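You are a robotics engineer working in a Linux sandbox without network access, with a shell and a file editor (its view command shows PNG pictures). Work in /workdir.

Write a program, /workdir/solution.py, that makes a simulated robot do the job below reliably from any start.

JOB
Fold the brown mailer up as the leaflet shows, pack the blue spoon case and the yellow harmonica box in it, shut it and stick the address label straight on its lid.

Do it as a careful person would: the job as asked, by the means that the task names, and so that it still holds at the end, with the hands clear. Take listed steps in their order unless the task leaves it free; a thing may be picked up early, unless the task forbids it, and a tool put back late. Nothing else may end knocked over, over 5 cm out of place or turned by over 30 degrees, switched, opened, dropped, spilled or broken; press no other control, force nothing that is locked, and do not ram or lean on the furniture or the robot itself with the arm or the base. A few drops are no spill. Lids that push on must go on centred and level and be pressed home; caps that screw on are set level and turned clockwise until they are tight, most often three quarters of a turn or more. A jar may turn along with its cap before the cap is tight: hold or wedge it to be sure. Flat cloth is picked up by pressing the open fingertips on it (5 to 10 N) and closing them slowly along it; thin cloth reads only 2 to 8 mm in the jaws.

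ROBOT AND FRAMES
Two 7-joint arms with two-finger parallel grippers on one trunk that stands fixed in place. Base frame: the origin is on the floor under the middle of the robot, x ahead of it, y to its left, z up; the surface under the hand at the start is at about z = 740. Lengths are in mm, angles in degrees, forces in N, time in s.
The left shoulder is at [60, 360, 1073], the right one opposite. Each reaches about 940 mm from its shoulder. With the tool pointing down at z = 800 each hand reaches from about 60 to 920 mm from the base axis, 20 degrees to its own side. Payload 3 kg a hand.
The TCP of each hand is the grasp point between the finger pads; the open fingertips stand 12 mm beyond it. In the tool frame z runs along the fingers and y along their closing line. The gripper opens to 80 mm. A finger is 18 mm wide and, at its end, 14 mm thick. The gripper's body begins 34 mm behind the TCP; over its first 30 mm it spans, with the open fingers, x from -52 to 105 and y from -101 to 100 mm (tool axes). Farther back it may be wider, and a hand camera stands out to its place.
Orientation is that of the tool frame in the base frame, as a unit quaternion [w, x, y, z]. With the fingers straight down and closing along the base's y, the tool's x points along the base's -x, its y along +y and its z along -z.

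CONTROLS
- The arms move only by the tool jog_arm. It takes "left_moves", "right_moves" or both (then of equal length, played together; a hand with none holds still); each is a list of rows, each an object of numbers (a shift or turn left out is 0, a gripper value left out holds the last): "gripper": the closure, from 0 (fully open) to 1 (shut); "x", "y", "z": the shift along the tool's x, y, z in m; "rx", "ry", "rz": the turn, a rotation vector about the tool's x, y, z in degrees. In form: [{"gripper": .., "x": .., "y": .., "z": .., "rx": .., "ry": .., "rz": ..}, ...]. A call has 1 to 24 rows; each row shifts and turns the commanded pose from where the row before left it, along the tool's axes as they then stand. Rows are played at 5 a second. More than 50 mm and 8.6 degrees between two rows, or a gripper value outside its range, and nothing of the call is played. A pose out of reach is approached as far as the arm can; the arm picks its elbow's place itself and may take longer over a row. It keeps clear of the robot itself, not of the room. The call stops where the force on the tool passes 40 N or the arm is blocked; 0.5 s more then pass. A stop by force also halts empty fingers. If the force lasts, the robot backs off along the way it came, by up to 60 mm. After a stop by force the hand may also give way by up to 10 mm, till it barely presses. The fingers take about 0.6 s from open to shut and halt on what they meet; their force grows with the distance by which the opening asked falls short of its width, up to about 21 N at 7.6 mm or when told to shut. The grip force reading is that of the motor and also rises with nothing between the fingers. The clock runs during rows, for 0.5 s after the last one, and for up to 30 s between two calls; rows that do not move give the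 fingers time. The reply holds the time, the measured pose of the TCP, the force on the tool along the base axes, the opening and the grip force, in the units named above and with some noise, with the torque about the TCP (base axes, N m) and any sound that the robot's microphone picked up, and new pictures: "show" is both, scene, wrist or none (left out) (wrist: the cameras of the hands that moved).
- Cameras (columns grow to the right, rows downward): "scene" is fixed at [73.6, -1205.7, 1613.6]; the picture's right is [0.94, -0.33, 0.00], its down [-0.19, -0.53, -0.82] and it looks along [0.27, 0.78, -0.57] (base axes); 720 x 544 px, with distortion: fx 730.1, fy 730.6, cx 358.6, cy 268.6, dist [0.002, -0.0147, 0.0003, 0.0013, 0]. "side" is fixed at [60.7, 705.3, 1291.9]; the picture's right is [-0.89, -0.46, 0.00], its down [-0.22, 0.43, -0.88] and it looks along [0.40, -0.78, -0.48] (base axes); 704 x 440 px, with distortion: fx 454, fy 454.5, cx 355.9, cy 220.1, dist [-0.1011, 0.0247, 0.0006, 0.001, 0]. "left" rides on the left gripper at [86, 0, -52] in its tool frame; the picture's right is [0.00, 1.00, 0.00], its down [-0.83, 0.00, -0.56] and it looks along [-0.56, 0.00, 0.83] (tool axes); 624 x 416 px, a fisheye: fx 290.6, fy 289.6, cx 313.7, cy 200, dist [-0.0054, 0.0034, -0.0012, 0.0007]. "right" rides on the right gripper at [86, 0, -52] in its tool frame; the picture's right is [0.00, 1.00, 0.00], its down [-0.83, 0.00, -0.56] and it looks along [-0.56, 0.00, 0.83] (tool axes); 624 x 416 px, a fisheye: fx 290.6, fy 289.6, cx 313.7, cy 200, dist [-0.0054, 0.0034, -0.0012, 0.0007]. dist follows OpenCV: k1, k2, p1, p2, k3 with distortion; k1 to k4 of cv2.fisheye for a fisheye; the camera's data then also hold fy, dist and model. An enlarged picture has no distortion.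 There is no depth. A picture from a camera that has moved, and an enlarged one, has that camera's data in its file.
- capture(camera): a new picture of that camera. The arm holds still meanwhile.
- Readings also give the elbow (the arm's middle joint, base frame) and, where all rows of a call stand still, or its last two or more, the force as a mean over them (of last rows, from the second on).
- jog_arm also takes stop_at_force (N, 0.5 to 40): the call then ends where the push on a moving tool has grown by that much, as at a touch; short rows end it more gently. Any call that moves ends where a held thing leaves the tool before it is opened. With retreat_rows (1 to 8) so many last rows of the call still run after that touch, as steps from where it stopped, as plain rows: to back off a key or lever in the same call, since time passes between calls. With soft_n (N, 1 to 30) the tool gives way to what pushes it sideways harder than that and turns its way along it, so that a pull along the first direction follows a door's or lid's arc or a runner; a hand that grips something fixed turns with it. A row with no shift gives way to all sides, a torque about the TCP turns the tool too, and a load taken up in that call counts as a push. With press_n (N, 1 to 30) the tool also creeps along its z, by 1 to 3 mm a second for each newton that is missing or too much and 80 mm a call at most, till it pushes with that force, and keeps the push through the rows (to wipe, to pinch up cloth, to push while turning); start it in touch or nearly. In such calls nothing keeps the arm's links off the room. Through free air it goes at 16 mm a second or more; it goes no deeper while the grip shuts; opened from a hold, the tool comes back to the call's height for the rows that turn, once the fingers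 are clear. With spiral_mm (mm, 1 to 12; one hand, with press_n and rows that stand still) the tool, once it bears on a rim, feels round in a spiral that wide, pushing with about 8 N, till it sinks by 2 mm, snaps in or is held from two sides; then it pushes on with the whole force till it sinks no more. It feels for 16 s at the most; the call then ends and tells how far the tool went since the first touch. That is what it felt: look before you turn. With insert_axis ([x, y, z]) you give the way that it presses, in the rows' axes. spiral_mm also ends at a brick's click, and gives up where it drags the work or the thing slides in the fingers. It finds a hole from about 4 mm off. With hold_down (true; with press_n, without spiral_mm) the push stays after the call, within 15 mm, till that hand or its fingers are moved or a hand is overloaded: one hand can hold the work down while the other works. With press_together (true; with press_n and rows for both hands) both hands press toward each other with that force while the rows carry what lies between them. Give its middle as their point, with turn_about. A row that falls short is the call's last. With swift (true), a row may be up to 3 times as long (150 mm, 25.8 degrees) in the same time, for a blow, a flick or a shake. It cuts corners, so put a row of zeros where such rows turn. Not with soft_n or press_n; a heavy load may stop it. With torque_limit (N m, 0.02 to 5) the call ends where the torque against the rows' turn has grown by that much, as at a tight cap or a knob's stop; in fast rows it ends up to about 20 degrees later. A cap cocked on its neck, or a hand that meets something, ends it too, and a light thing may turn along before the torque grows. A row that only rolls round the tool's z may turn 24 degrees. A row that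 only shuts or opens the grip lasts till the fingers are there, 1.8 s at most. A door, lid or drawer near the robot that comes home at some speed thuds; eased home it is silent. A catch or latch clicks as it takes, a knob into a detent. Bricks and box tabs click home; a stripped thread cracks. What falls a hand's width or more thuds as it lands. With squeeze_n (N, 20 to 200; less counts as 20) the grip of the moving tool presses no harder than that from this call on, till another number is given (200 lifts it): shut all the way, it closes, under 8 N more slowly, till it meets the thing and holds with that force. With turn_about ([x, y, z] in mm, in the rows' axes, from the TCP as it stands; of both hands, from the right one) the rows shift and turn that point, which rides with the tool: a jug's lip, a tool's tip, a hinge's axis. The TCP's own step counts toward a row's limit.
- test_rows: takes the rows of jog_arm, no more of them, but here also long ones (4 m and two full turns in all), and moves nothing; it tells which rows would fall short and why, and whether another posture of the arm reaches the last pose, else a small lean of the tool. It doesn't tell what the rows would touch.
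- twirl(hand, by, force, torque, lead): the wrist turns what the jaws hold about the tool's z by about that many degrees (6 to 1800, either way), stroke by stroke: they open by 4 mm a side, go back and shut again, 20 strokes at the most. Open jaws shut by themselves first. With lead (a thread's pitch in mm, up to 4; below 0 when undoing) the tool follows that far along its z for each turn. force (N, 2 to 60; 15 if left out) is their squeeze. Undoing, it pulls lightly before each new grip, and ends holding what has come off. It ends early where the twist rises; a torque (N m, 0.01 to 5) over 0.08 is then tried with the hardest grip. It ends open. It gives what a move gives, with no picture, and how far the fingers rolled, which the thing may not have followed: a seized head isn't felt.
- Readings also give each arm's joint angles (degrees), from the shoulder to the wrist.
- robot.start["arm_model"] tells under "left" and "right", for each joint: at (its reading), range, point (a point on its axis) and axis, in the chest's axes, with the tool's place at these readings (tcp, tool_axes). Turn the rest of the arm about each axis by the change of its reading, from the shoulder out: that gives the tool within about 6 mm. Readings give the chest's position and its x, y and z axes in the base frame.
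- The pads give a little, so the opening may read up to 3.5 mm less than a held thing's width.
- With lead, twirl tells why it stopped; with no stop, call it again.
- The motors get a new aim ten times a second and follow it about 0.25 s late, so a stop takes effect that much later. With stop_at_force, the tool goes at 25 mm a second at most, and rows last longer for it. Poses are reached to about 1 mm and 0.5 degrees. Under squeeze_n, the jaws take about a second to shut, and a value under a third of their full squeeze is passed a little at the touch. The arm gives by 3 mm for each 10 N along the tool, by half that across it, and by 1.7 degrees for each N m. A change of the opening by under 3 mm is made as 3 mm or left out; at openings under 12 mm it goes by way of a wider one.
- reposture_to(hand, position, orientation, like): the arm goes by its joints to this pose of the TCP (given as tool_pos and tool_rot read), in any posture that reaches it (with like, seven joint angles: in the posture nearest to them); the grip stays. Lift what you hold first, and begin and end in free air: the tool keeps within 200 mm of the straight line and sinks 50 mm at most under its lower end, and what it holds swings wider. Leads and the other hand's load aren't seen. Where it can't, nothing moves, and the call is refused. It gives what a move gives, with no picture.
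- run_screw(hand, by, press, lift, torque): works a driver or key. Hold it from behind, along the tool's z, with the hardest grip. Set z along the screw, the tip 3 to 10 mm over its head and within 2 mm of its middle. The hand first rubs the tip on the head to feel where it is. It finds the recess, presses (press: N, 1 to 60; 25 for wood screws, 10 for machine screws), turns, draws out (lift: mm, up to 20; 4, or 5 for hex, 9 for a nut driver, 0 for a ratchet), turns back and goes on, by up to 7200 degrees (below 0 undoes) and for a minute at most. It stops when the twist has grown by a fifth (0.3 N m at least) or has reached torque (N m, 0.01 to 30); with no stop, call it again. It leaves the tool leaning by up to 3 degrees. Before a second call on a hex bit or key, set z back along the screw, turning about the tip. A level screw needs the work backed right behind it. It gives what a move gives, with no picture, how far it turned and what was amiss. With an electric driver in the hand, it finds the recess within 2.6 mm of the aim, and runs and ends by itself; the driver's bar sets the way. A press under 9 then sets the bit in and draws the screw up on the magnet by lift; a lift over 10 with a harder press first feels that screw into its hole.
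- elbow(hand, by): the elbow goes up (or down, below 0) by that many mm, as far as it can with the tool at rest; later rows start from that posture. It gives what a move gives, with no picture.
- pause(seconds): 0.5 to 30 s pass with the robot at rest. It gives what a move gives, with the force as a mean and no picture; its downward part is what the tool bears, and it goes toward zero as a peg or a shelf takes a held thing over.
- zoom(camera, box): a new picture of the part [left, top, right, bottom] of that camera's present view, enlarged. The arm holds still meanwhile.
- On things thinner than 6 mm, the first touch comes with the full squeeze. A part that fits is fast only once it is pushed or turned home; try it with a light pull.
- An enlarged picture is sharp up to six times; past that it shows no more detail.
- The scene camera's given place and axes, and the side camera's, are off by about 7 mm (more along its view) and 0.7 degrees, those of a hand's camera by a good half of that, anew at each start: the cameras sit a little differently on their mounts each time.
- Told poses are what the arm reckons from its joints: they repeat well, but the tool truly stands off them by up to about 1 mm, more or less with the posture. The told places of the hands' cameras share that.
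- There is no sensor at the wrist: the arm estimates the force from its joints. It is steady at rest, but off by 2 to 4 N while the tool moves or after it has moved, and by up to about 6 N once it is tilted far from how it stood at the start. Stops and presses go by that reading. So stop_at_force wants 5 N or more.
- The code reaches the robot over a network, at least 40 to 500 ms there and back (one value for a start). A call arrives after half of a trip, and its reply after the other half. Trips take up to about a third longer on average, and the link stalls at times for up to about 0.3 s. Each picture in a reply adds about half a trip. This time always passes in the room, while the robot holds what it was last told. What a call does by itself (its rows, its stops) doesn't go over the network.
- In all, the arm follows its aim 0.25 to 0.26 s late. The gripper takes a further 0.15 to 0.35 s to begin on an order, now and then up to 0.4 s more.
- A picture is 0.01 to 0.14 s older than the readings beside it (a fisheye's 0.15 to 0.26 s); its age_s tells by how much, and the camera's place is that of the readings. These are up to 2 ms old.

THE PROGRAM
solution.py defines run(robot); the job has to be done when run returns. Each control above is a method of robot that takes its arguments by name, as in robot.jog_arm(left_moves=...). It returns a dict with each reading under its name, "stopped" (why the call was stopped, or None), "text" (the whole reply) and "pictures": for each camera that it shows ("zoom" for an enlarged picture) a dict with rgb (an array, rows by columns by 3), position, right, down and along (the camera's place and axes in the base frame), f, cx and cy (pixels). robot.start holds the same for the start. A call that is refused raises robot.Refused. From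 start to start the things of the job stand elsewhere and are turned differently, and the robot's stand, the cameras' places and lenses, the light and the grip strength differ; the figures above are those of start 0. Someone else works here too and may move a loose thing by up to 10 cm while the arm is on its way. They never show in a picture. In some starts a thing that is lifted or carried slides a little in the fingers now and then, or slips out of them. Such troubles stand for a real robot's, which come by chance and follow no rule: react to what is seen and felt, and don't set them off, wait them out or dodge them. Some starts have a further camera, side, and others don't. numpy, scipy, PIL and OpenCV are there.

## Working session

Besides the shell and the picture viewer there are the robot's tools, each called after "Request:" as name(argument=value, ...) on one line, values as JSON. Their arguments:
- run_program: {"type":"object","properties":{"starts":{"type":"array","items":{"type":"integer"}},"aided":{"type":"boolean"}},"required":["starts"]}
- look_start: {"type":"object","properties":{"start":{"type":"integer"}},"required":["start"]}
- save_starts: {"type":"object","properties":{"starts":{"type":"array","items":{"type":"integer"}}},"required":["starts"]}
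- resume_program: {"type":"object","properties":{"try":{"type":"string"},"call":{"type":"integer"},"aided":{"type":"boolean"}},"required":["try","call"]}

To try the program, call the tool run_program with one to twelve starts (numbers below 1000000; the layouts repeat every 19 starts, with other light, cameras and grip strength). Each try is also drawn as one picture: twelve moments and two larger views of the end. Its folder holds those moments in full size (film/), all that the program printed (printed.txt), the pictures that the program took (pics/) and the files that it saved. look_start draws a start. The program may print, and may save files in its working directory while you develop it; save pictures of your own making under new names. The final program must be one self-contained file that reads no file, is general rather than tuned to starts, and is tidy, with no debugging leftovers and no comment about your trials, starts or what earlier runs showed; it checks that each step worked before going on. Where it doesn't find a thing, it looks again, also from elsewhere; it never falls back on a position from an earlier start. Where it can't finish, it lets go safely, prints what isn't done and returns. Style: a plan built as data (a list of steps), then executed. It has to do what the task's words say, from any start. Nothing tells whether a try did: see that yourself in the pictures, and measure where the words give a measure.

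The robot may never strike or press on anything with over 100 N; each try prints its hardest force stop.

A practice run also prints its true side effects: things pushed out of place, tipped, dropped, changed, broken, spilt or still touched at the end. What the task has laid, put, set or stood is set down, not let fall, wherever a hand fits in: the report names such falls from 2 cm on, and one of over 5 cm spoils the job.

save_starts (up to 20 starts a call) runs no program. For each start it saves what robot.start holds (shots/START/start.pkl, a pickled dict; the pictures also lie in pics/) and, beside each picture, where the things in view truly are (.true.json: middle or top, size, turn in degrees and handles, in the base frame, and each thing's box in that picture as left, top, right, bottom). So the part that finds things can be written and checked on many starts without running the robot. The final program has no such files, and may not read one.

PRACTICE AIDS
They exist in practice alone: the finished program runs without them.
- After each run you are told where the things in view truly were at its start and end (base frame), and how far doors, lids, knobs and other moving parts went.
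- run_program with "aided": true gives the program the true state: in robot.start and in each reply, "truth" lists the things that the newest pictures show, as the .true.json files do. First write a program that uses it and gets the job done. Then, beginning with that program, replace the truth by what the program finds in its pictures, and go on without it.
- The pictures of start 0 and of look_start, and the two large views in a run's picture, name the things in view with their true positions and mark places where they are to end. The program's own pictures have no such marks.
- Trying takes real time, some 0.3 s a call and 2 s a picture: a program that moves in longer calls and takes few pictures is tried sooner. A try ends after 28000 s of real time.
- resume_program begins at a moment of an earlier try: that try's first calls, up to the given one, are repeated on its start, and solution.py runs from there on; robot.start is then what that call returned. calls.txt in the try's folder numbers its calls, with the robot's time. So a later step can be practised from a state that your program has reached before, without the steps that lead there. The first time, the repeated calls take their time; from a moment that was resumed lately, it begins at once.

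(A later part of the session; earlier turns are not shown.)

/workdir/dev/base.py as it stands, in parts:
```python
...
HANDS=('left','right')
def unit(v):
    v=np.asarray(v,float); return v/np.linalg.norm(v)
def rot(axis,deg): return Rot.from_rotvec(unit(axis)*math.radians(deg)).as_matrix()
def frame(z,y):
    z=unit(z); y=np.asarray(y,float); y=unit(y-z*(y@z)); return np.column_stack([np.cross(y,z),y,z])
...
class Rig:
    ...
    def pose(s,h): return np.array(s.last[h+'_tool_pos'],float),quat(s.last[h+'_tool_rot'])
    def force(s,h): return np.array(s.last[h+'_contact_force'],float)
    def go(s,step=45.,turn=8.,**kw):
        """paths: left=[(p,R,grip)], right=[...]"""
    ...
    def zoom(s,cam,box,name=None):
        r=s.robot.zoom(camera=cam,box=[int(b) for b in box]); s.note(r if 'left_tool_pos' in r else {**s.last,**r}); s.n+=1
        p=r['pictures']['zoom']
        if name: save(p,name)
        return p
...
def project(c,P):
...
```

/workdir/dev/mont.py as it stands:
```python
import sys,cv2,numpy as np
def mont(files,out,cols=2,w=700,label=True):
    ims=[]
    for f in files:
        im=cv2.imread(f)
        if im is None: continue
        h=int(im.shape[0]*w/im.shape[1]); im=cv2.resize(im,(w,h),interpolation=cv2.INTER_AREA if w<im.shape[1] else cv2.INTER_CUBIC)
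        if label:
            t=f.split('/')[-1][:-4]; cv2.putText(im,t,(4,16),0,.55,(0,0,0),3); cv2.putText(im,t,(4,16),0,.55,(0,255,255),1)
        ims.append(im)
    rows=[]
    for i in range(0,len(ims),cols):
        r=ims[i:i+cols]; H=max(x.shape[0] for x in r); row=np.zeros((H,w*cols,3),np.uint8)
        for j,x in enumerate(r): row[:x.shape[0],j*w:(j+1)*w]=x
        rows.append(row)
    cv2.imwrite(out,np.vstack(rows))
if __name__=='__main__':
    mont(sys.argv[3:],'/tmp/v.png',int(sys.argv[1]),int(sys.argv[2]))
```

Request:
run_program(starts=[1], aided=true)

```text
start 1: the program ran to its end; ended at 33 s after 19 calls; force stops 2, the hardest at 40 N; side effects: sold box is still touched; picture: runs/004_start1/film.png
truly, at the start (base frame, mm): brown mailer middle [467.0, -89.0, 741.0], turned -38.0 degrees; blue spoon case middle [525.0, 376.0, 756.0], turned 158.0 degrees; brown mailer inside top [470.0, -86.0, 743.0], turned -38.0 degrees; yellow harmonica box middle [489.0, 296.0, 757.0], turned 151.0 degrees; address label middle [418.0, -453.0, 815.0], turned -110.0 degrees; brown mailer right inner wall middle [624.0, -211.0, 741.0], turned to 0.0 degrees (shut 90.0, open 0.0); brown mailer tuck flap middle [635.0, 127.0, 741.0], turned to -0.0 degrees (shut 90.0, open 0.0); brown mailer right wall top middle [599.0, -191.0, 741.0], turned to 0.0 degrees (shut 90.0, open 0.0); brown mailer right front ear middle [513.0, -241.0, 741.0], turned to -0.0 degrees (shut 90.0, open 0.0); sold tray middle [507.0, 336.0, 745.0], turned 155.0 degrees; brown mailer right outer wall middle [573.0, -171.0, 741.0], turned to 0.0 degrees (shut 90.0, open 0.0); brown mailer left lid wing middle [492.0, 128.0, 741.0], turned to 0.0 degrees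 (shut 90.0, open 0.0); brown mailer lid middle [581.0, 57.0, 741.0], turned to 0.0 degrees (shut 90.0, open 0.0); brown mailer right back ear middle [626.0, -95.0, 741.0], turned to 0.0 degrees (shut 90.0, open 0.0); label feeder middle [451.0, -464.0, 777.0], turned -110.0 degrees; brown mailer front wall middle [410.0, -163.0, 741.0], turned to 0.0 degrees (shut 90.0, open 0.0)
truly, at the end (base frame, mm): brown mailer middle [468.0, -89.0, 741.0], turned -38.0 degrees; blue spoon case middle [525.0, 376.0, 756.0], turned 158.0 degrees; brown mailer inside top [471.0, -85.0, 743.0], turned -38.0 degrees; yellow harmonica box middle [489.0, 296.0, 757.0], turned 151.0 degrees; address label middle [418.0, -453.0, 815.0], turned -110.0 degrees; brown mailer left outer wall middle [363.0, -8.0, 742.0], turned to 0.0 degrees (shut 90.0, open 0.0); brown mailer front wall middle [411.0, -163.0, 741.0], turned to 0.0 degrees (shut 90.0, open 0.0); brown mailer right front ear middle [514.0, -240.0, 742.0], turned to 0.0 degrees (shut 90.0, open 0.0); brown mailer left wall top middle [337.0, 12.0, 742.0], turned to -0.0 degrees (shut 90.0, open 0.0); brown mailer left back ear middle [422.0, 63.0, 742.0], turned to 0.0 degrees (shut 90.0, open 0.0); brown mailer back wall middle [525.0, -14.0, 741.0], turned to -0.0 degrees (shut 90.0, open 0.0); brown mailer left front ear middle [310.0, -84.0, 742.0], turned to 0.0 degrees (shut 90.0, open 0.0); brown mailer left inner wall middle [311.0, 32.0, 742.0], turned to -0.0 degrees (shut 90.0, open 0.0); brown mailer right outer wall middle [574.0, -170.0, 742.0], turned to 0.0 degrees (shut 90.0, open 0.0); brown mailer right wall top middle [600.0, -190.0, 742.0], turned to -0.0 degrees (shut 90.0, open 0.0); brown mailer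 left lid wing middle [492.0, 129.0, 742.0], turned to 0.0 degrees (shut 90.0, open 0.0)
truly, parts that move: brown mailer right inner wall turns from 90 (shut) to 0 (open) degrees: 0 at the start, 0 to 0 on the way, 0 at the end; brown mailer tuck flap turns from 90 (shut) to 0 (open) degrees: -0 at the start, -0 to -0 on the way, -0 at the end; brown mailer right wall top turns from 90 (shut) to 0 (open) degrees: 0 at the start, 0 to 0 on the way, -0 at the end; brown mailer right front ear turns from 90 (shut) to 0 (open) degrees: -0 at the start, -0 to -0 on the way, 0 at the end; brown mailer right outer wall turns from 90 (shut) to 0 (open) degrees: 0 at the start, 0 to 0 on the way, 0 at the end; brown mailer left lid wing turns from 90 (shut) to 0 (open) degrees: 0 at the start, 0 to 0 on the way, 0 at the end; brown mailer lid turns from 90 (shut) to 0 (open) degrees: 0 at the start, 0 to 0 on the way, -0 at the end; brown mailer right back ear turns from 90 (shut) to 0 (open) degrees: 0 at the start, 0 to 0 on the way, 0 at the end
 'left outer wall': 0.0, 'left wall top': -0.0, 'left back ear': 0.0, 'back wall': -0.0, 'left inner wall': -0.0} {'centre': [468.0, -89.0, 742.0], 'yaw': -38.0, 'tilt': 0}
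[14] arc 15 t=26.9 | l [413.7 -35.  758.3] err [-0.1  0.   0.3] F [-0.5  0.9  0.3] w 0.0 | r [ 432.4 -231.3  769.4] err [ 0.3 -0.2  0.3] F [ 0.8 -1.2  1.2] w 0.0
     L [-75.2   9.7  18.3] [-0.9  0.4  0.3]  R [  60.3 -133.4   29.4] [ 1.4 -0.5  1.2]
      {'right inner wall': 0.0, 'tuck flap': -0.0, 'right wall top': -0.0, 'right front ear': 0.0, 'right outer wall': 0.0, 'left lid wing': 0.0, 'lid': -0.0, 'right back ear': 0.0, 'front wall': 0.0, 'left front ear': 0.0, 'left outer wall': 0.0, 'left wall top': -0.0, 'left back ear': 0.0, 'back wall': -0.0, 'left inner wall': -0.0} {'centre': [468.0, -89.0, 741.0], 'yaw': -38.0, 'tilt': 0}
[15] arc 20 t=28.6 | l [413.6 -35.  758.3] err [-0.2  0.   0.3] F [-0.6  1.   0.2] w 0.0 | r [ 433.1 -229.9  774.5] err [-0.1 -0.2  0.5] F [ 1.1 -0.8 -0.5] w 0.0
     L [-75.3   9.7  18.3] [-1.1  0.4  0.2]  R [  60.  -131.9   34.5] [ 1.4  0.  -0.5]
      {'right inner wall': 0.0, 'tuck flap': -0.0, 'right wall top': -0.0, 'right front ear': 0.0, 'right outer wall': 0.0, 'left lid wing': 0.0, 'lid': -0.0, 'right back ear': 0.0, 'front wall': 0.0, 'left front ear': 0.0, 'left outer wall': 0.0, 'left wall top': -0.0, 'left back ear': 0.0, 'back wall': -0.0, 'left inner wall': -0.0} {'centre': [468.0, -89.0, 741.0], 'yaw': -38.0, 'tilt': 0}
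[16] arc 30 t=30.7 | l [413.7 -35.  758.3] err [-0.1  0.   0.3] F [-0.6  1.   0.2] w 0.0 | r [ 436.4 -225.8  783.4] err [0.2 0.1 0.1] F [ 0.3 -1.  -0.3] w 0.0
     L [-75.2   9.7  18.3] [-1.1  0.4  0.2]  R [  60.1 -126.6   43.4] [ 0.9 -0.6 -0.3]
      {'right inner wall': 0.0, 'tuck flap': -0.0, 'right wall top': -0.0, 'right front ear': 0.0, 'right outer wall': 0.0, 'left lid wing': 0.0, 'lid': -0.0, 'right back ear': 0.0, 'front wall': 0.0, 'left front ear': 0.0, 'left outer wall': 0.0, 'left wall top': -0.0, 'left back ear': 0.0, 'back wall': 0.0, 'left inner wall': -0.0} {'centre': [468.0, -89.0, 741.0], 'yaw': -38.0, 'tilt': 0}
      {'right inner wall': 0.0, 'tuck flap': -0.0, 'right wall top': -0.0, 'right front ear': 0.0, 'right outer wall': 0.0, 'left lid wing': 0.0, 'lid': -0.0, 'right back ear': 0.0, 'front wall': 0.0, 'left front ear': 0.0, 'left outer wall': 0.0, 'left wall top': -0.0, 'left back ear': 0.0, 'back wall': -0.0, 'left inner wall': -0.0} {'centre': [468.0, -89.0, 741.0], 'yaw': -38.0, 'tilt': 0}
```

```bash
cd /workdir; grep -v "^      {" runs/004_start1/printed.txt | cut -c1-260; R=runs/004_start1; python3 dev/mont.py 2 600 $R/a.png $R/b.png
```

```text
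[2] above t=7.2 | l [414.4 -34.4 762.7] err [0.3 0.5 0.7] F [0.  1.7 0.4] w 0.0 | r [ 400.5 -349.4  949.4] err [ 0.5  0.6 -0.6] F [1.6 0.2 1.1] w 0.0
     L [-75.1  10.6  22.7] [-1.   1.3  0.4]  R [ 107.9 -246.1  209.4] [1.1 1.1 1.1]
  STOP stopped in row 1 (left hand): the force on the tool passed its limit at 40 N (the readings are from after the stop); the commanded pose is now the measured one
[3] touch t=8.4 | l [413.7 -35.3 758.4] err [0. 0. 0.] F [-0.7  0.1  0.9] w 10.1 | r [ 400.3 -349.6  949.4] err [ 0.3  0.4 -0.6] F [ 1.8 -1.   1.3] w 0.0
     L [-75.1   9.5  18.4] [-0.6 -0.4  0.9]  R [ 107.9 -246.4  209.4] [2.  0.3 1.3]
time: 8.4
left_tool_pos: [413.7, -35.3, 758.4]
left_tool_rot: [0.103, 0.897, -0.308, 0.299]
left_contact_force: [-0.7, 0.1, 0.9]
left_ft_torque: [-0.05, -0.01, 0.09]
left_width: 10.1
left_grasp_force: 0.2
left_joint angles: [96.0, 44.5, -38.4, 123.2, 157.8, 13.8, 59.1]
left_elbow: [83.1, 89.0, 1253.0]
right_tool_pos: [400.3, -349.6, 949.4]
right_tool_rot: [0.0, -0.001, 1.0, 0.002]
right_contact_force: [1.8, -1.0, 1.3]
right_ft_torque: [0.09, 0.11, -0.01]
right_width: 0.0
right_grasp_force: 27.4
right_joint angles: [1.6, -25.3, 0.2, 164.6, 0.4, 40.7, 1.3]
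right_elbow: [0.1, -361.1, 1394.0]
left joints allow a turn about the tool's z of: [150.0, -70.0]
chest position: [0.1, 0.1, 1072.8]
chest axes: [[1.0, 0.0, 0.0], [0.0, 1.0, 0.0], [0.0, 0.0, 1.0]]
stops so far: 1, the hardest at 40 N
stopped in row 1 (left hand): the force on the tool passed its limit at 40 N (the readings are from after the stop); the commanded pose is now the measured one
[4] hold t=10.0 | l [413.8 -35.  758. ] err [0. 0. 0.] F [-1.5  1.1 17. ] w 0.0 | r [ 400.1 -349.6  949.5] err [ 0.1  0.4 -0.5] F [ 1.9 -1.   1.3] w 0.0
     L [-75.2   9.8  18. ] [-1.9 -0.1 17. ]  R [ 107.7 -246.5  209.5] [2.1 0.4 1.3]
time: 10.0
left_tool_pos: [413.8, -35.0, 758.0]
left_tool_rot: [0.105, 0.897, -0.308, 0.3]
left_contact_force: [-1.5, 1.1, 17.0]
left_mean force: [-1.65, 1.26, 14.43]
left_still pressing with: 18
left_ft_torque: [-0.08, -0.01, 0.06]
left_width: 0.0
left_grasp_force: 0.0
left_joint angles: [96.1, 44.
[5] r above t=14.8 | l [413.8 -35.  758. ] err [0. 0. 0.] F [-3.   0.9 17.6] w 0.0 | r [ 424.9 -238.8  757.6] err [-0.1  1.4 -0.4] F [ 0.8 -1.1 -0.2] w 0.0
     L [-75.2   9.8  18. ] [-2.9 -1.1 17.6]  R [  59.1 -144.    17.6] [ 1.3 -0.4 -0.2]
  STOP stopped in row 1 (right hand): the force on the tool passed its limit at 40 N (the readings are from after the stop); the commanded pose is now the measured one
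[6] r touch t=16.2 | l [413.7 -34.9 758.3] err [-0.1  0.1  0.3] F [-0.3  0.4  1.1] w 0.0 | r [ 424.8 -238.9  753.1] err [0. 0. 0.] F [ 1.  -0.7  0.9] w 1.6
     L [-75.3   9.8  18.3] [-0.5  0.1  1.1]  R [  59.  -144.1   13.1] [1.2 0.1 0.9]
[7] still t=17.5 | l [413.7 -34.9 758.3] err [-0.1  0.1  0.3] F [-1.   0.9  1.4] w 0.0 | r [ 424.9 -238.8  752.4] err [ 0.1  0.1 -0.7] F [ 0.9 -0.4  1.3] w 0.0
     L [-75.3   9.8  18.3] [-1.3  0.1  1.4]  R [  59.1 -144.    12.4] [1.  0.2 1.3]
[8] r lifted t=18.5 | l [413.7 -35.  758.3] err [-0.1  0.   0.3] F [-0.8  0.8  1.6] w 0.0 | r [ 425.3 -240.1  752.4] err [ 0.3  0.1 -1.4] F [ 0.8 -0.3  2.6] w 0.0
     L [-75.2   9.7  18.3] [-1.1  0.1  1.6]  R [  60.2 -144.7   12.4] [0.8 0.3 2.6]
  STOP stopped in row 6 (right hand): the force on the tool changed by as much as was asked; the commanded pose now lies on the row's line, as far along as the tool got
[9] r edge t=20.5 | l [413.6 -35.  758.3] err [-0.2  0.   0.3] F [-0.6  0.5  0.4] w 0.0 | r [ 430.  -234.2  752.8] err [0. 0. 0.] F [ 0.4 -0.8  0.9] w 0.0
     L [-75.3   9.7  18.3] [-0.8  0.   0.4]  R [  60.2 -137.2   12.8] [ 0.8 -0.4  0.9]
[10] arc 0 t=21.6 | l [413.7 -35.1 758.3] err [-0.1 -0.1  0.3] F [-0.4  0.9  0.1] w 0.0 | r [ 430.5 -233.2  753.6] err [ 0.1  0.1 -0.2] F [ 2.  -1.   0.8] w 0.0
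     L [-75.2   9.7  18.3] [-0.9  0.5  0.1]  R [  60.  -136.1   13.6] [2.2 0.4 0.8]
[11] arc 3 t=22.8 | l [413.7 -35.  758.3] err [-0.1  0.   0.3] F [-0.5  1.   0.3] w 0.0 | r [ 430.5 -233.3  756.9] err [-0.1 -0.2  0. ] F [ 1.  -0.8 -0.4] w 0.0
     L [-75.2   9.7  18.3] [-1.   0.5  0.3]  R [  60.1 -136.2   16.9] [ 1.3 -0.  -0.4]
[12] arc 6 t=24.0 | l [413.7 -35.  758.3] err [-0.1  0.   0.3] F [-0.5  1.   0.2] w 0.0 | r [ 430.2 -233.2  759.4] err [-0.6 -0.4 -0.6] F [ 1.2  0.1 -0.2] w 0.0
     L [-75.2   9.7  18.3] [-1.   0.5  0.2]  R [  59.8 -136.3   19.4] [ 0.9  0.8 -0.2]
[13] arc 10 t=25.5 | l [413.6 -35.  758.3] err [-0.2  0.   0.3] F [-0.5  1.   0.1] w 0.0 | r [ 430.7 -231.9  763.8] err [-0.6  0.3 -0.2] F [ 0.4  0.  -0.7] w 0.0
     L [-75.3   9.7  18.3] [-1.   0.5  0.1]  R [  59.4 -135.    23.8] [ 0.3  0.2 -0.7]
[14] arc 15 t=26.9 | l [413.7 -35.  758.3] err [-0.1  0.   0.3] F [-0.5  0.9  0.3] w 0.0 | r [ 432.4 -231.3  769.4] err [ 0.3 -0.2  0.3] F [ 0.8 -1.2  1.2] w 0.0
     L [-75.2   9.7  18.3] [-0.9  0.4  0.3]  R [  60.3 -133.4   29.4] [ 1.4 -0.5  1.2]
[15] arc 20 t=28.6 | l [413.6 -35.  758.3] err [-0.2  0.   0.3] F [-0.6  1.   0.2] w 0.0 | r [ 433.1 -229.9  774.5] err [-0.1 -0.2  0.5] F [ 1.1 -0.8 -0.5] w 0.0
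     L [-75.3   9.7  18.3] [-1.1  0.4  0.2]  R [  60.  -131.9   34.5] [ 1.4  0.  -0.5]
[16] arc 30 t=30.7 | l [413.7 -35.  758.3] err [-0.1  0.   0.3] F [-0.6  1.   0.2] w 0.0 | r [ 436.4 -225.8  783.4] err [0.2 0.1 0.1] F [ 0.3 -1.  -0.3] w 0.0
     L [-75.2   9.7  18.3] [-1.1  0.4  0.2]  R [  60.1 -126.6   43.4] [ 0.9 -0.6 -0.3]
```

View /tmp/v.png

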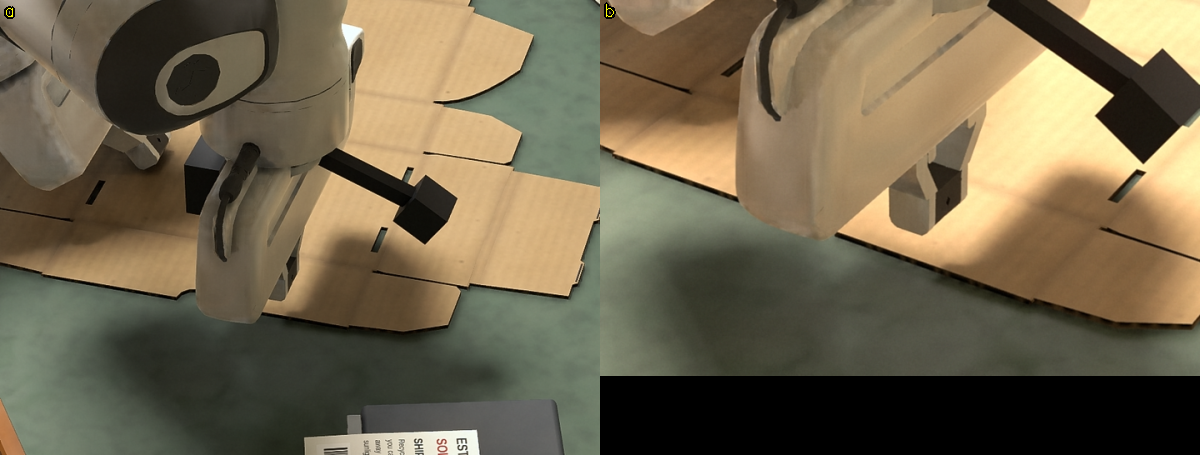

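```bash
cd /workdir; cat >> dev/base.py <<'E'
class Lab(Rig):
    def __init__(s,robot,c=None,yaw=None):
        super().__init__(robot)
        if c is None: m=s.truth['brown mailer']; c=m['centre']; yaw=m['yaw']
        s.o=np.array([c[0],c[1],740.]); s.Rb=rot([0,0,1],yaw); s.prev={}
    def B(s,u,v,z): return s.o+s.Rb@[u,v,z]
    def at(s,h): return s.Rb.T@(s.pose(h)[0]-s.o)
    def fr(s,z,x):
        z=unit(z); x=np.array(x,float); return s.Rb@frame(z,np.cross(z,x))
    def press(s,h,n,d=(0,0,-1),path=None,rows=3,**kw):
        R=s.cmd[h][1]
        return s.go(**{h:path or [(None,None)]*rows},press_n=n,insert_axis=[float(x) for x in R.T@s.Rb@unit(d)],**kw)
    def log(s,tag):
        o=f'[{s.n}] {tag:10s} t={s.last["time"]:.0f}'
        for h in HANDS: o+=f' {h[0].upper()}{s.at(h)} F{s.Rb.T@s.force(h)} w{s.last[h+"_width"]:.0f}'
        now={k.replace('brown mailer ',''):v['now'] for k,v in s.truth.items() if 'now' in v}
        m=s.truth.get('brown mailer')
        if m: o+=f" box{s.Rb.T@(m['centre']-s.o)} {m['yaw']:.0f} {m['tilt']}"
        ab=lambda k:''.join(w[0] if i<len(k.split())-1 else w[:3] for i,w in enumerate(k.split()))
        o+=' '+' '.join(f'{ab(k)}={v:.0f}' for k,v in now.items() if abs(v-s.prev.get(k,0))>.5); s.prev=now
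        for l in s.last['text'].split('\n'):
            if 'sound' in l or 'heard' in l or 'click' in l: o+=' <'+l+'>'
        print(o)
    def view(s,name,p=(0,0,30),w=70,cams=('scene','side')):
        for cam in cams:
            c=s.cams[cam]; q=project(c,s.B(*p)); k=w*c['f']/np.linalg.norm(s.B(*p)-c['position'])*2
            H,W=c['rgb'].shape[:2] if 'rgb' in c else (440,700)
            s.zoom(cam,[max(q[0]-k,0),max(q[1]-k*.7,0),min(q[0]+k,W),min(q[1]+k*.7,H)],f'{name}_{cam}')
E
cat > dev/e2.py <<'E'
def run(robot):
    g=Lab(robot); B=g.B; g.cams=robot.start['pictures']
    RL=g.fr([.5,0,-.86],[1,0,0]); RR=g.fr([0,0,-1],[1,0,0])
    g.go(right=[([400,-350,950],None,0)])
    g.go(left=[(B(-75,10,120),RL,0),(B(-75,10,24),RL,0),(B(-75,10,21),RL,0)]); g.log('above')
    g.go(right=[(B(60,-141,100),RR,0),(B(60,-141,18),RR,0),(B(60,-141,14),RR,0)]); g.log('r above')
    g.press('left',20,hold_down=True); g.log('hold')
    g.press('right',4); g.log('r touch')
    z0=g.at('right')[2]
    g.go(right=[(B(60,-140,z0+1.0),RR,0)]); g.log('r lifted')
    g.press('right',7,(0,1,0),rows=6); g.log('r edge')
    for k in range(5):
        p=g.at('right')
        g.press('right',7,(0,1,0),path=[(B(*(p+[0,0,6])),None)],step=1); g.log('up')
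    g.view('a',(30,-90,20))
    g.log('end')
E
cat dev/base.py dev/e2.py > solution.py
```

```text
(no output)
```

Request:
run_program(starts=[1], aided=true)

```text
start 1: the program ran to its end; ended at 26 s after 14 calls; force stops 1, the hardest at 40 N; side effects: none; picture: runs/005_start1/film.png
truly, at the start (base frame, mm): brown mailer middle [467.0, -89.0, 741.0], turned -38.0 degrees; blue spoon case middle [525.0, 376.0, 756.0], turned 158.0 degrees; brown mailer inside top [470.0, -86.0, 743.0], turned -38.0 degrees; yellow harmonica box middle [489.0, 296.0, 757.0], turned 151.0 degrees; address label middle [418.0, -453.0, 815.0], turned -110.0 degrees; brown mailer right inner wall middle [624.0, -211.0, 741.0], turned to 0.0 degrees (shut 90.0, open 0.0); brown mailer tuck flap middle [635.0, 127.0, 741.0], turned to -0.0 degrees (shut 90.0, open 0.0); brown mailer right wall top middle [599.0, -191.0, 741.0], turned to 0.0 degrees (shut 90.0, open 0.0); brown mailer right front ear middle [513.0, -241.0, 741.0], turned to -0.0 degrees (shut 90.0, open 0.0); sold tray middle [507.0, 336.0, 745.0], turned 155.0 degrees; brown mailer right outer wall middle [573.0, -171.0, 741.0], turned to 0.0 degrees (shut 90.0, open 0.0); brown mailer left lid wing middle [492.0, 128.0, 741.0], turned to 0.0 degrees (shut 90.0, open 0.0); brown mailer lid middle [581.0, 57.0, 741.0], turned to 0.0 degrees (shut 90.0, open 0.0); brown mailer right back ear middle [626.0, -95.0, 741.0], turned to 0.0 degrees (shut 90.0, open 0.0); label feeder middle [451.0, -464.0, 777.0], turned -110.0 degrees; brown mailer front wall middle [410.0, -163.0, 741.0], turned to 0.0 degrees (shut 90.0, open 0.0)
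truly, at the end (base frame, mm): brown mailer middle [470.0, -85.0, 741.0], turned -36.0 degrees; blue spoon case middle [525.0, 376.0, 756.0], turned 158.0 degrees; brown mailer inside top [472.0, -81.0, 743.0], turned -36.0 degrees; yellow harmonica box middle [489.0, 296.0, 757.0], turned 151.0 degrees; address label middle [418.0, -453.0, 815.0], turned -110.0 degrees; brown mailer left outer wall middle [362.0, -6.0, 742.0], turned to 0.0 degrees (shut 90.0, open 0.0); brown mailer front wall middle [414.0, -160.0, 742.0], turned to 0.0 degrees (shut 90.0, open 0.0); brown mailer right front ear middle [518.0, -235.0, 742.0], turned to -0.0 degrees (shut 90.0, open 0.0); brown mailer left wall top middle [336.0, 14.0, 742.0], turned to 0.0 degrees (shut 90.0, open 0.0); brown mailer left back ear middle [421.0, 66.0, 742.0], turned to 0.0 degrees (shut 90.0, open 0.0); brown mailer left front ear middle [311.0, -83.0, 742.0], turned to 0.1 degrees (shut 90.0, open 0.0); brown mailer back wall middle [525.0, -9.0, 742.0], turned to 0.0 degrees (shut 90.0, open 0.0); brown mailer left inner wall middle [310.0, 33.0, 742.0], turned to 0.0 degrees (shut 90.0, open 0.0); brown mailer right outer wall middle [577.0, -164.0, 742.0], turned to 0.0 degrees (shut 90.0, open 0.0); brown mailer right wall top middle [603.0, -183.0, 742.0], turned to 0.0 degrees (shut 90.0, open 0.0); brown mailer left lid wing middle [489.0, 133.0, 742.0], turned to 0.0 degrees (shut 90.0, open 0.0)
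truly, parts that move: brown mailer right inner wall turns from 90 (shut) to 0 (open) degrees: 0 at the start, 0 to 0 on the way, 0 at the end; brown mailer tuck flap turns from 90 (shut) to 0 (open) degrees: -0 at the start, -0 to -0 on the way, -0 at the end; brown mailer right wall top turns from 90 (shut) to 0 (open) degrees: 0 at the start, 0 to 0 on the way, 0 at the end; brown mailer right front ear turns from 90 (shut) to 0 (open) degrees: -0 at the start, -0 to -0 on the way, -0 at the end; brown mailer right outer wall turns from 90 (shut) to 0 (open) degrees: 0 at the start, 0 to 0 on the way, 0 at the end; brown mailer left lid wing turns from 90 (shut) to 0 (open) degrees: 0 at the start, 0 to 0 on the way, 0 at the end; brown mailer lid turns from 90 (shut) to 0 (open) degrees: 0 at the start, 0 to 0 on the way, 0 at the end; brown mailer right back ear turns from 90 (shut) to 0 (open) degrees: 0 at the start, 0 to 0 on the way, 0 at the end
[2] above      t=8 L[-75.2  10.2  20.7] F[-1.7 -0.3  0.2] w0 R[ 107.7 -246.7  209.6] F[1.4 1.3 0.8] w0 box[0. 0. 1.] -38 0 
[3] r above    t=13 L[-75.3  10.5  20.9] F[-1.9 -0.1  0.9] w0 R[  60.5 -140.7   13.5] F[ 1.7 -0.6 -0.7] w0 box[0. 0. 1.] -38 0 
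[4] hold       t=15 L[-74.9   9.9  17.7] F[-2.2  0.7 19.2] w0 R[  60.3 -141.    13.8] F[ 1.9 -0.7 -0.9] w0 box[0. 0. 1.] -38 0 
[5] r touch    t=16 L[-74.9   9.9  17.7] F[-2.   0.7 19.4] w0 R[  60.  -141.1   12.6] F[ 1.  -1.   5.9] w0 box[0. 0. 1.] -38 0 
[6] r lifted   t=17 L[-74.9   9.9  17.7] F[-2.   0.6 19.3] w0 R[  59.4 -140.4   12.5] F[-0.3 -1.9  3.7] w0 box[0. 0. 1.] -38 0 
  STOP stopped in row 5 (right hand): the force on the tool passed its limit at 40 N (the readings are from after the stop); the commanded pose is now the measured one
[7] r edge     t=19 L[-75.2  10.3  18. ] F[-3.3  1.2  4.8] w0 R[  60.1 -136.2   12.7] F[ 1.9 -0.4  0. ] w10 box[-0.9  4.4  1. ] -36 0 
  STOP stopped in row 4 (right hand): the arm was blocked (forearm on the other arm); the commanded pose is now the measured one
[8] up         t=20 L[-75.1  10.2  18.1] F[-1.   0.6  0.6] w0 R[  60.8 -130.9   13.9] F[ 1.3 -0.2  1.3] w0 box[-0.9  4.4  1. ] -36 0 
  STOP stopped in row 1 (left hand): the arm was blocked (forearm on the other arm); the commanded pose is now the measured one
[9] up         t=22 L[-75.1  10.   18.1] F[-0.8  0.7  0.3] w0 R[  60.8 -131.1   13.8] F[ 1.2 -0.2  1.3] w0 box[-0.9  4.4  1. ] -36 0 
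  STOP stopped in row 1 (left hand): the arm was blocked (arm near the other arm); the commanded pose is now the measured one
[10] up         t=22 L[-75.1  10.1  18.1] F[-0.9  0.7  0.3] w0 R[  60.8 -131.1   13.8] F[ 1.2 -0.2  1.3] w0 box[-0.9  4.4  1. ] -36 0 
  STOP stopped in row 2 (left hand): the arm was blocked (arm near the other arm); the commanded pose is now the measured one
[11] up         t=24 L[-75.   10.1  18.1] F[-0.7  0.4  0.4] w0 R[  60.8 -131.1   13.8] F[1. 0. 1.] w0 box[-0.1  5.   1. ] -36 0 
  STOP stopped in row 2 (left hand): the arm was blocked (arm near the other arm); the commanded pose is now the measured one
[12] up         t=25 L[-75.   10.1  18.1] F[-0.8  0.7  0.6] w0 R[  60.8 -131.1   13.8] F[0.7 0.2 0.4] w0 box[-0.1  5.   1. ] -36 0 
[14] end        t=25 L[-75.   10.1  18.1] F[-0.8  0.7  0.6] w0 R[  60.8 -131.1   13.8] F[0.7 0.2 0.4] w0 box[-0.1  5.   1. ] -36 0
```

```bash
cd /workdir; R=runs/005_start1; ls $R/film; python3 dev/mont.py 2 700 $R/film/05* $R/film/11* $R/a_scene.png $R/a_side.png
```

```text
00_0s.png
01_0s.png
02_8s.png
03_8s.png
04_13s.png
05_13s.png
06_19s.png
07_19s.png
08_25s.png
09_25s.png
10_26s.png
11_26s.png
```

View /tmp/v.png

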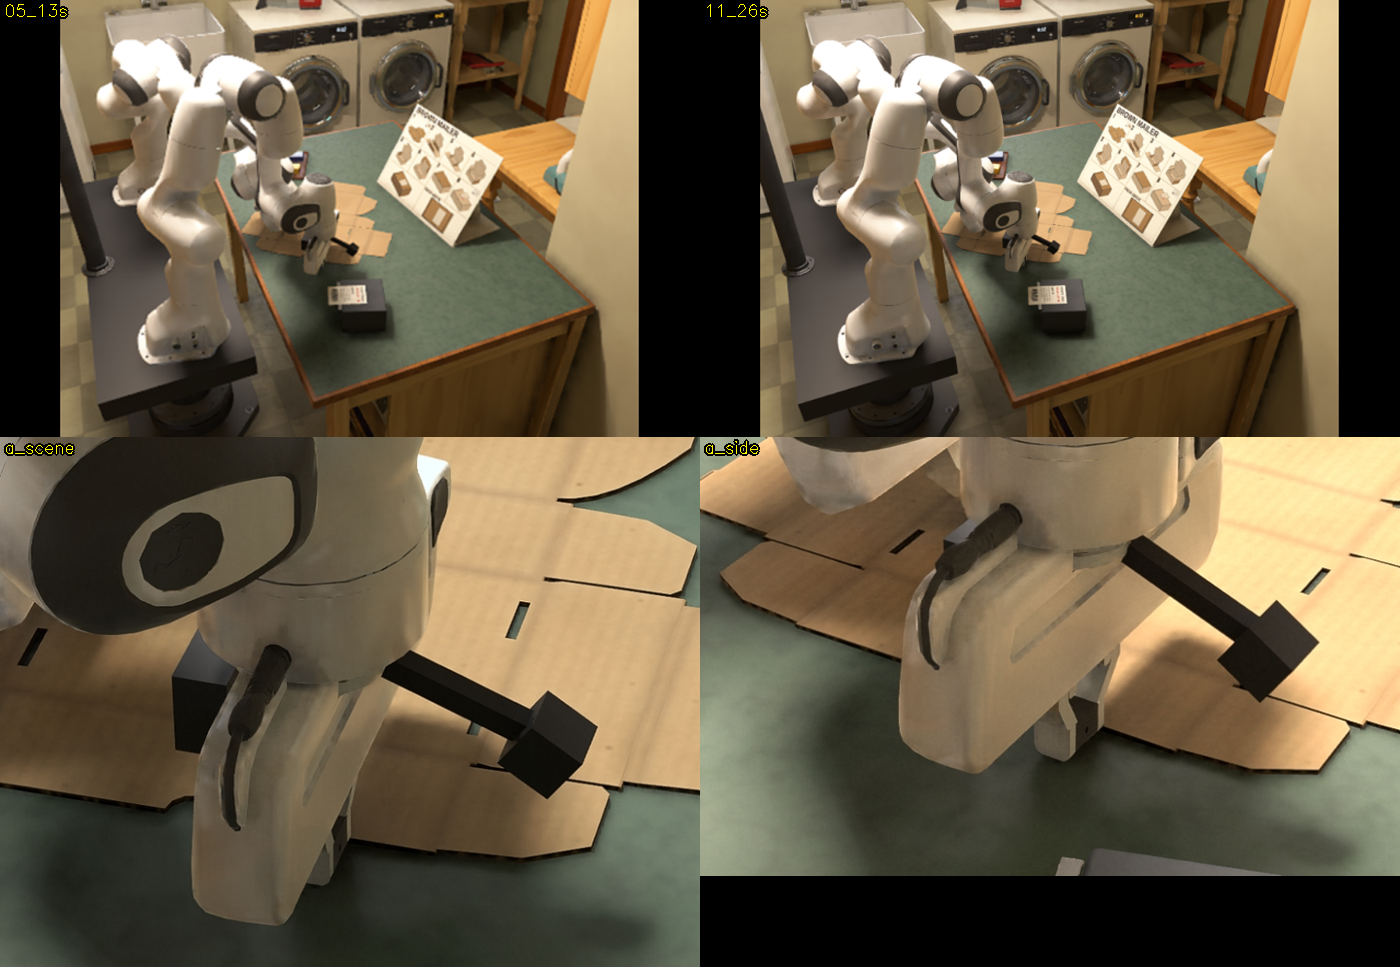

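```bash
cd /workdir; cat > dev/e2.py <<'E'
def run(robot):
    g=Lab(robot); B=g.B; g.cams=robot.start['pictures']
    RL=g.fr([.35,0,-.93],[1,0,0]); RR=g.fr([0,0,-1],[1,0,0])
    g.go(right=[([400,-350,950],None,0)])
    g.go(left=[(B(-90,0,120),RL,0),(B(-90,0,24),RL,0),(B(-90,0,19),RL,0)]); g.log('above')
    print(g.last['left_elbow'],g.last['left_joint angles'])
    g.go(right=[(B(80,-141,100),RR,0),(B(80,-141,18),RR,0),(B(80,-141,14),RR,0)]); g.log('r above')
    print(g.last['right_elbow'],g.last['right_joint angles'])
    g.press('left',25,hold_down=True); g.log('hold')
    g.press('right',4); g.log('r touch')
    z0=g.at('right')[2]
    g.go(right=[(B(80,-140,z0+1.3),RR,0)]); g.log('r lifted')
    g.go(right=[(B(80,-133,z0+1.3),RR,0)],step=.4,stop_at_force=5); g.log('r edge')
    g.press('right',7,(0,1,0),rows=3); g.log('r edge')
    for k in range(5):
        p=g.at('right')
        g.press('right',7,(0,1,0),path=[(B(*(p+[0,0,6])),None)],step=1); g.log('up')
    g.view('a',(30,-90,20))
    g.log('end')
E
cat dev/base.py dev/e2.py > solution.py
```

```text
(no output)
```

Request:
run_program(starts=[18], aided=true)

```text
start 18: the program ran to its end; ended at 27 s after 15 calls; force stops 2, the hardest at 40 N; side effects: sold box is still touched; picture: runs/006_start18/film.png
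truly, at the start (base frame, mm): brown mailer middle [486.0, -87.0, 741.0], turned -66.0 degrees; blue spoon case middle [509.0, 349.0, 756.0], turned -132.0 degrees; brown mailer inside top [490.0, -85.0, 743.0], turned -66.0 degrees; yellow harmonica box middle [572.0, 287.0, 757.0], turned -139.0 degrees; address label middle [558.0, -388.0, 815.0], turned -93.0 degrees; label feeder middle [593.0, -389.0, 777.0], turned -93.0 degrees; brown mailer right wall top middle [555.0, -238.0, 741.0], turned to 0.0 degrees (shut 90.0, open 0.0); brown mailer right inner wall middle [568.0, -267.0, 741.0], turned to 0.0 degrees (shut 90.0, open 0.0); brown mailer right outer wall middle [541.0, -208.0, 741.0], turned to 0.0 degrees (shut 90.0, open 0.0); brown mailer right front ear middle [455.0, -242.0, 741.0], turned to -0.0 degrees (shut 90.0, open 0.0); sold tray middle [540.0, 318.0, 745.0], turned -135.0 degrees; brown mailer right back ear middle [623.0, -166.0, 741.0], turned to 0.0 degrees (shut 90.0, open 0.0); brown mailer front wall middle [401.0, -125.0, 741.0], turned to 0.0 degrees (shut 90.0, open 0.0); brown mailer left lid wing middle [609.0, 94.0, 741.0], turned to 0.0 degrees (shut 90.0, open 0.0); brown mailer back wall middle [571.0, -48.0, 741.0], turned to -0.0 degrees (shut 90.0, open 0.0); brown mailer right lid wing middle [703.0, -113.0, 741.0], turned to 0.0 degrees (shut 90.0, open 0.0)
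truly, at the end (base frame, mm): brown mailer middle [496.0, -81.0, 742.0], turned -64.0 degrees; blue spoon case middle [509.0, 349.0, 756.0], turned -132.0 degrees; brown mailer inside top [499.0, -79.0, 743.0], turned -64.0 degrees; yellow harmonica box middle [572.0, 287.0, 757.0], turned -139.0 degrees; address label middle [558.0, -388.0, 815.0], turned -93.0 degrees; brown mailer left outer wall middle [436.0, 38.0, 742.0], turned to 0.1 degrees (shut 90.0, open 0.0); brown mailer right front ear middle [470.0, -237.0, 742.0], turned to 0.0 degrees (shut 90.0, open 0.0); brown mailer left wall top middle [422.0, 68.0, 742.0], turned to -0.0 degrees (shut 90.0, open 0.0); brown mailer front wall middle [412.0, -122.0, 742.0], turned to 0.0 degrees (shut 90.0, open 0.0); brown mailer left front ear middle [356.0, -7.0, 742.0], turned to 0.0 degrees (shut 90.0, open 0.0); brown mailer right outer wall middle [555.0, -200.0, 742.0], turned to -0.0 degrees (shut 90.0, open 0.0); brown mailer left back ear middle [521.0, 75.0, 742.0], turned to 0.0 degrees (shut 90.0, open 0.0); brown mailer left inner wall middle [407.0, 97.0, 742.0], turned to -0.0 degrees (shut 90.0, open 0.0); brown mailer right wall top middle [570.0, -229.0, 742.0], turned to 0.0 degrees (shut 90.0, open 0.0); brown mailer back wall middle [580.0, -39.0, 741.0], turned to -0.0 degrees (shut 90.0, open 0.0); brown mailer right inner wall middle [584.0, -258.0, 742.0], turned to 0.0 degrees (shut 90.0, open 0.0)
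truly, parts that move: brown mailer right wall top turns from 90 (shut) to 0 (open) degrees: 0 at the start, 0 to 0 on the way, 0 at the end; brown mailer right inner wall turns from 90 (shut) to 0 (open) degrees: 0 at the start, 0 to 0 on the way, 0 at the end; brown mailer right outer wall turns from 90 (shut) to 0 (open) degrees: 0 at the start, 0 to 0 on the way, -0 at the end; brown mailer right front ear turns from 90 (shut) to 0 (open) degrees: -0 at the start, -0 to -0 on the way, 0 at the end; brown mailer right back ear turns from 90 (shut) to 0 (open) degrees: 0 at the start, 0 to 0 on the way, 0 at the end; brown mailer front wall turns from 90 (shut) to 0 (open) degrees: 0 at the start, 0 to 0 on the way, 0 at the end; brown mailer left lid wing turns from 90 (shut) to 0 (open) degrees: 0 at the start, 0 to 0 on the way, 0 at the end; brown mailer back wall turns from 90 (shut) to 0 (open) degrees: -0 at the start, -0 to -0 on the way, -0 at the end
[2] above      t=6 L[-90.6   0.4  18.9] F[ 0.8 -0.1  0.9] w0 R[ 204.8 -185.7  210.4] F[-1.   0.9 -0.8] w0 box[0. 0. 1.] -66 0 
[261.9, 218.0, 1287.0] [27.6, 35.4, 22.7, 129.6, 67.4, -6.0, 90.0]
[3] r above    t=10 L[-90.5   0.8  18.8] F[ 0.6  0.7 -0.1] w0 R[  79.  -140.3   14.6] F[-0.8  0.6 -1. ] w0 box[0. 0. 1.] -66 0 
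[226.0, -282.9, 1344.0] [24.8, 19.3, 0.0, 159.6, 5.6, 1.1, -94.9]
  STOP stopped in row 2 (left hand): the force on the tool passed its limit at 40 N (the readings are from after the stop); the commanded pose is now the measured one
[4] hold       t=11 L[-90.3   0.   17.3] F[0.8 1.2 1.8] w10 R[  79.3 -140.5   14.7] F[-1.1  1.8 -1.2] w0 box[0. 0. 1.] -66 0 
[5] r touch    t=12 L[-90.1   0.2  17.4] F[0.9 1.7 0.7] w0 R[  79.6 -141.    12.3] F[-0.1 -0.6  5.3] w0 box[0. 0. 1.] -66 0 
[6] r lifted   t=13 L[-90.1   0.3  17.4] F[0.6 1.7 0.8] w0 R[  79.8 -140.1   12.4] F[-1.2 -0.1  0.2] w0 box[0. 0. 1.] -66 0 
[7] r edge     t=17 L[-90.1   0.3  17.4] F[0.7 1.6 0.8] w0 R[  80.1 -132.3   12.3] F[-1.7 -0.7 -1.3] w0 box[-0.1  2.2  1. ] -65 0 
  STOP stopped in row 3 (right hand): the force on the tool passed its limit at 40 N (the readings are from after the stop); the commanded pose is now the measured one
[8] r edge     t=18 L[-90.1   0.3  17.4] F[0.7 1.4 0.7] w0 R[  80.  -129.4   12.3] F[-0.5 -2.6  4. ] w10 box[-1.8 10.7  2. ] -64 0 
[9] up         t=20 L[-90.1   0.3  17.4] F[0.7 1.5 0.7] w0 R[  80.3 -117.7   18.1] F[-0.1 -0.4 -1. ] w0 box[-1.4 11.6  2. ] -64 0 
[10] up         t=22 L[-90.1   0.3  17.4] F[0.5 1.5 0.7] w0 R[  80.9 -105.1   24. ] F[-0.5  0.3 -0.1] w0 box[-1.4 11.6  1. ] -64 0 
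[11] up         t=24 L[-90.1   0.3  17.4] F[0.6 1.4 0.7] w0 R[ 79.9 -90.2  30.2] F[ 0.5 -0.1 -0.1] w0 box[-1.4 11.6  1. ] -64 0 
[12] up         t=25 L[-90.1   0.3  17.4] F[0.7 1.4 0.6] w0 R[ 80.6 -77.9  36.1] F[-0.2 -0.7 -0.7] w0 box[-1.4 11.6  1. ] -64 0 
  STOP stopped in row 6 (left hand): the arm was blocked (arm near the other arm); the commanded pose is now the measured one
[13] up         t=27 L[-90.1   0.3  17.4] F[0.5 1.5 0.4] w0 R[ 80.2 -67.8  40.3] F[-0.2 -0.1  0.1] w0 box[-1.4 11.6  2. ] -64 0 
[15] end        t=27 L[-90.1   0.3  17.4] F[0.5 1.5 0.4] w0 R[ 80.2 -67.8  40.3] F[-0.2 -0.1  0.1] w0 box[-1.4 11.6  2. ] -64 0
```

```bash
cd /workdir; cat > dev/e2.py <<'E'
def run(robot):
    g=Lab(robot); B=g.B; g.cams=robot.start['pictures']
    RL=g.fr([.35,0,-.93],[1,0,0]); RR=g.fr([0,0,-1],[1,0,0])
    g.go(right=[([400,-350,950],None,0)])
    g.go(left=[(B(-90,0,120),RL,0),(B(-90,0,24),RL,0),(B(-90,0,19),RL,0)]); g.log('above')
    g.go(right=[(B(80,-141,100),RR,0),(B(80,-141,18),RR,0),(B(80,-141,14),RR,0)]); g.log('r above')
    for z in (17,16,15,14,13,12):
        g.go(left=[(B(-90,0,z),RL,0)],step=.5); g.log(f'L {z}')
    for z in (12,11,10,13):
        g.go(right=[(B(80,-141,z),RR,0)],step=.5); g.log(f'R {z}')
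    for v in (-138,-137,-136,-135,-134):
        g.go(right=[(B(80,v,13),RR,0)],step=.5); g.log(f'Rv {v}')
        if (g.Rb.T@g.force('right'))[1]<-6: break
    for th in (2,4,6,10,15,20,30):
        t=math.radians(th)
        g.go(right=[(B(80,v+59*(1-math.cos(t)),13+59*math.sin(t)),RR,0)],step=1); g.log(f'arc {th}')
    g.view('a',(30,-90,20))
    g.log('end')
E
cat dev/base.py dev/e2.py > solution.py
```

```text
(no output)
```

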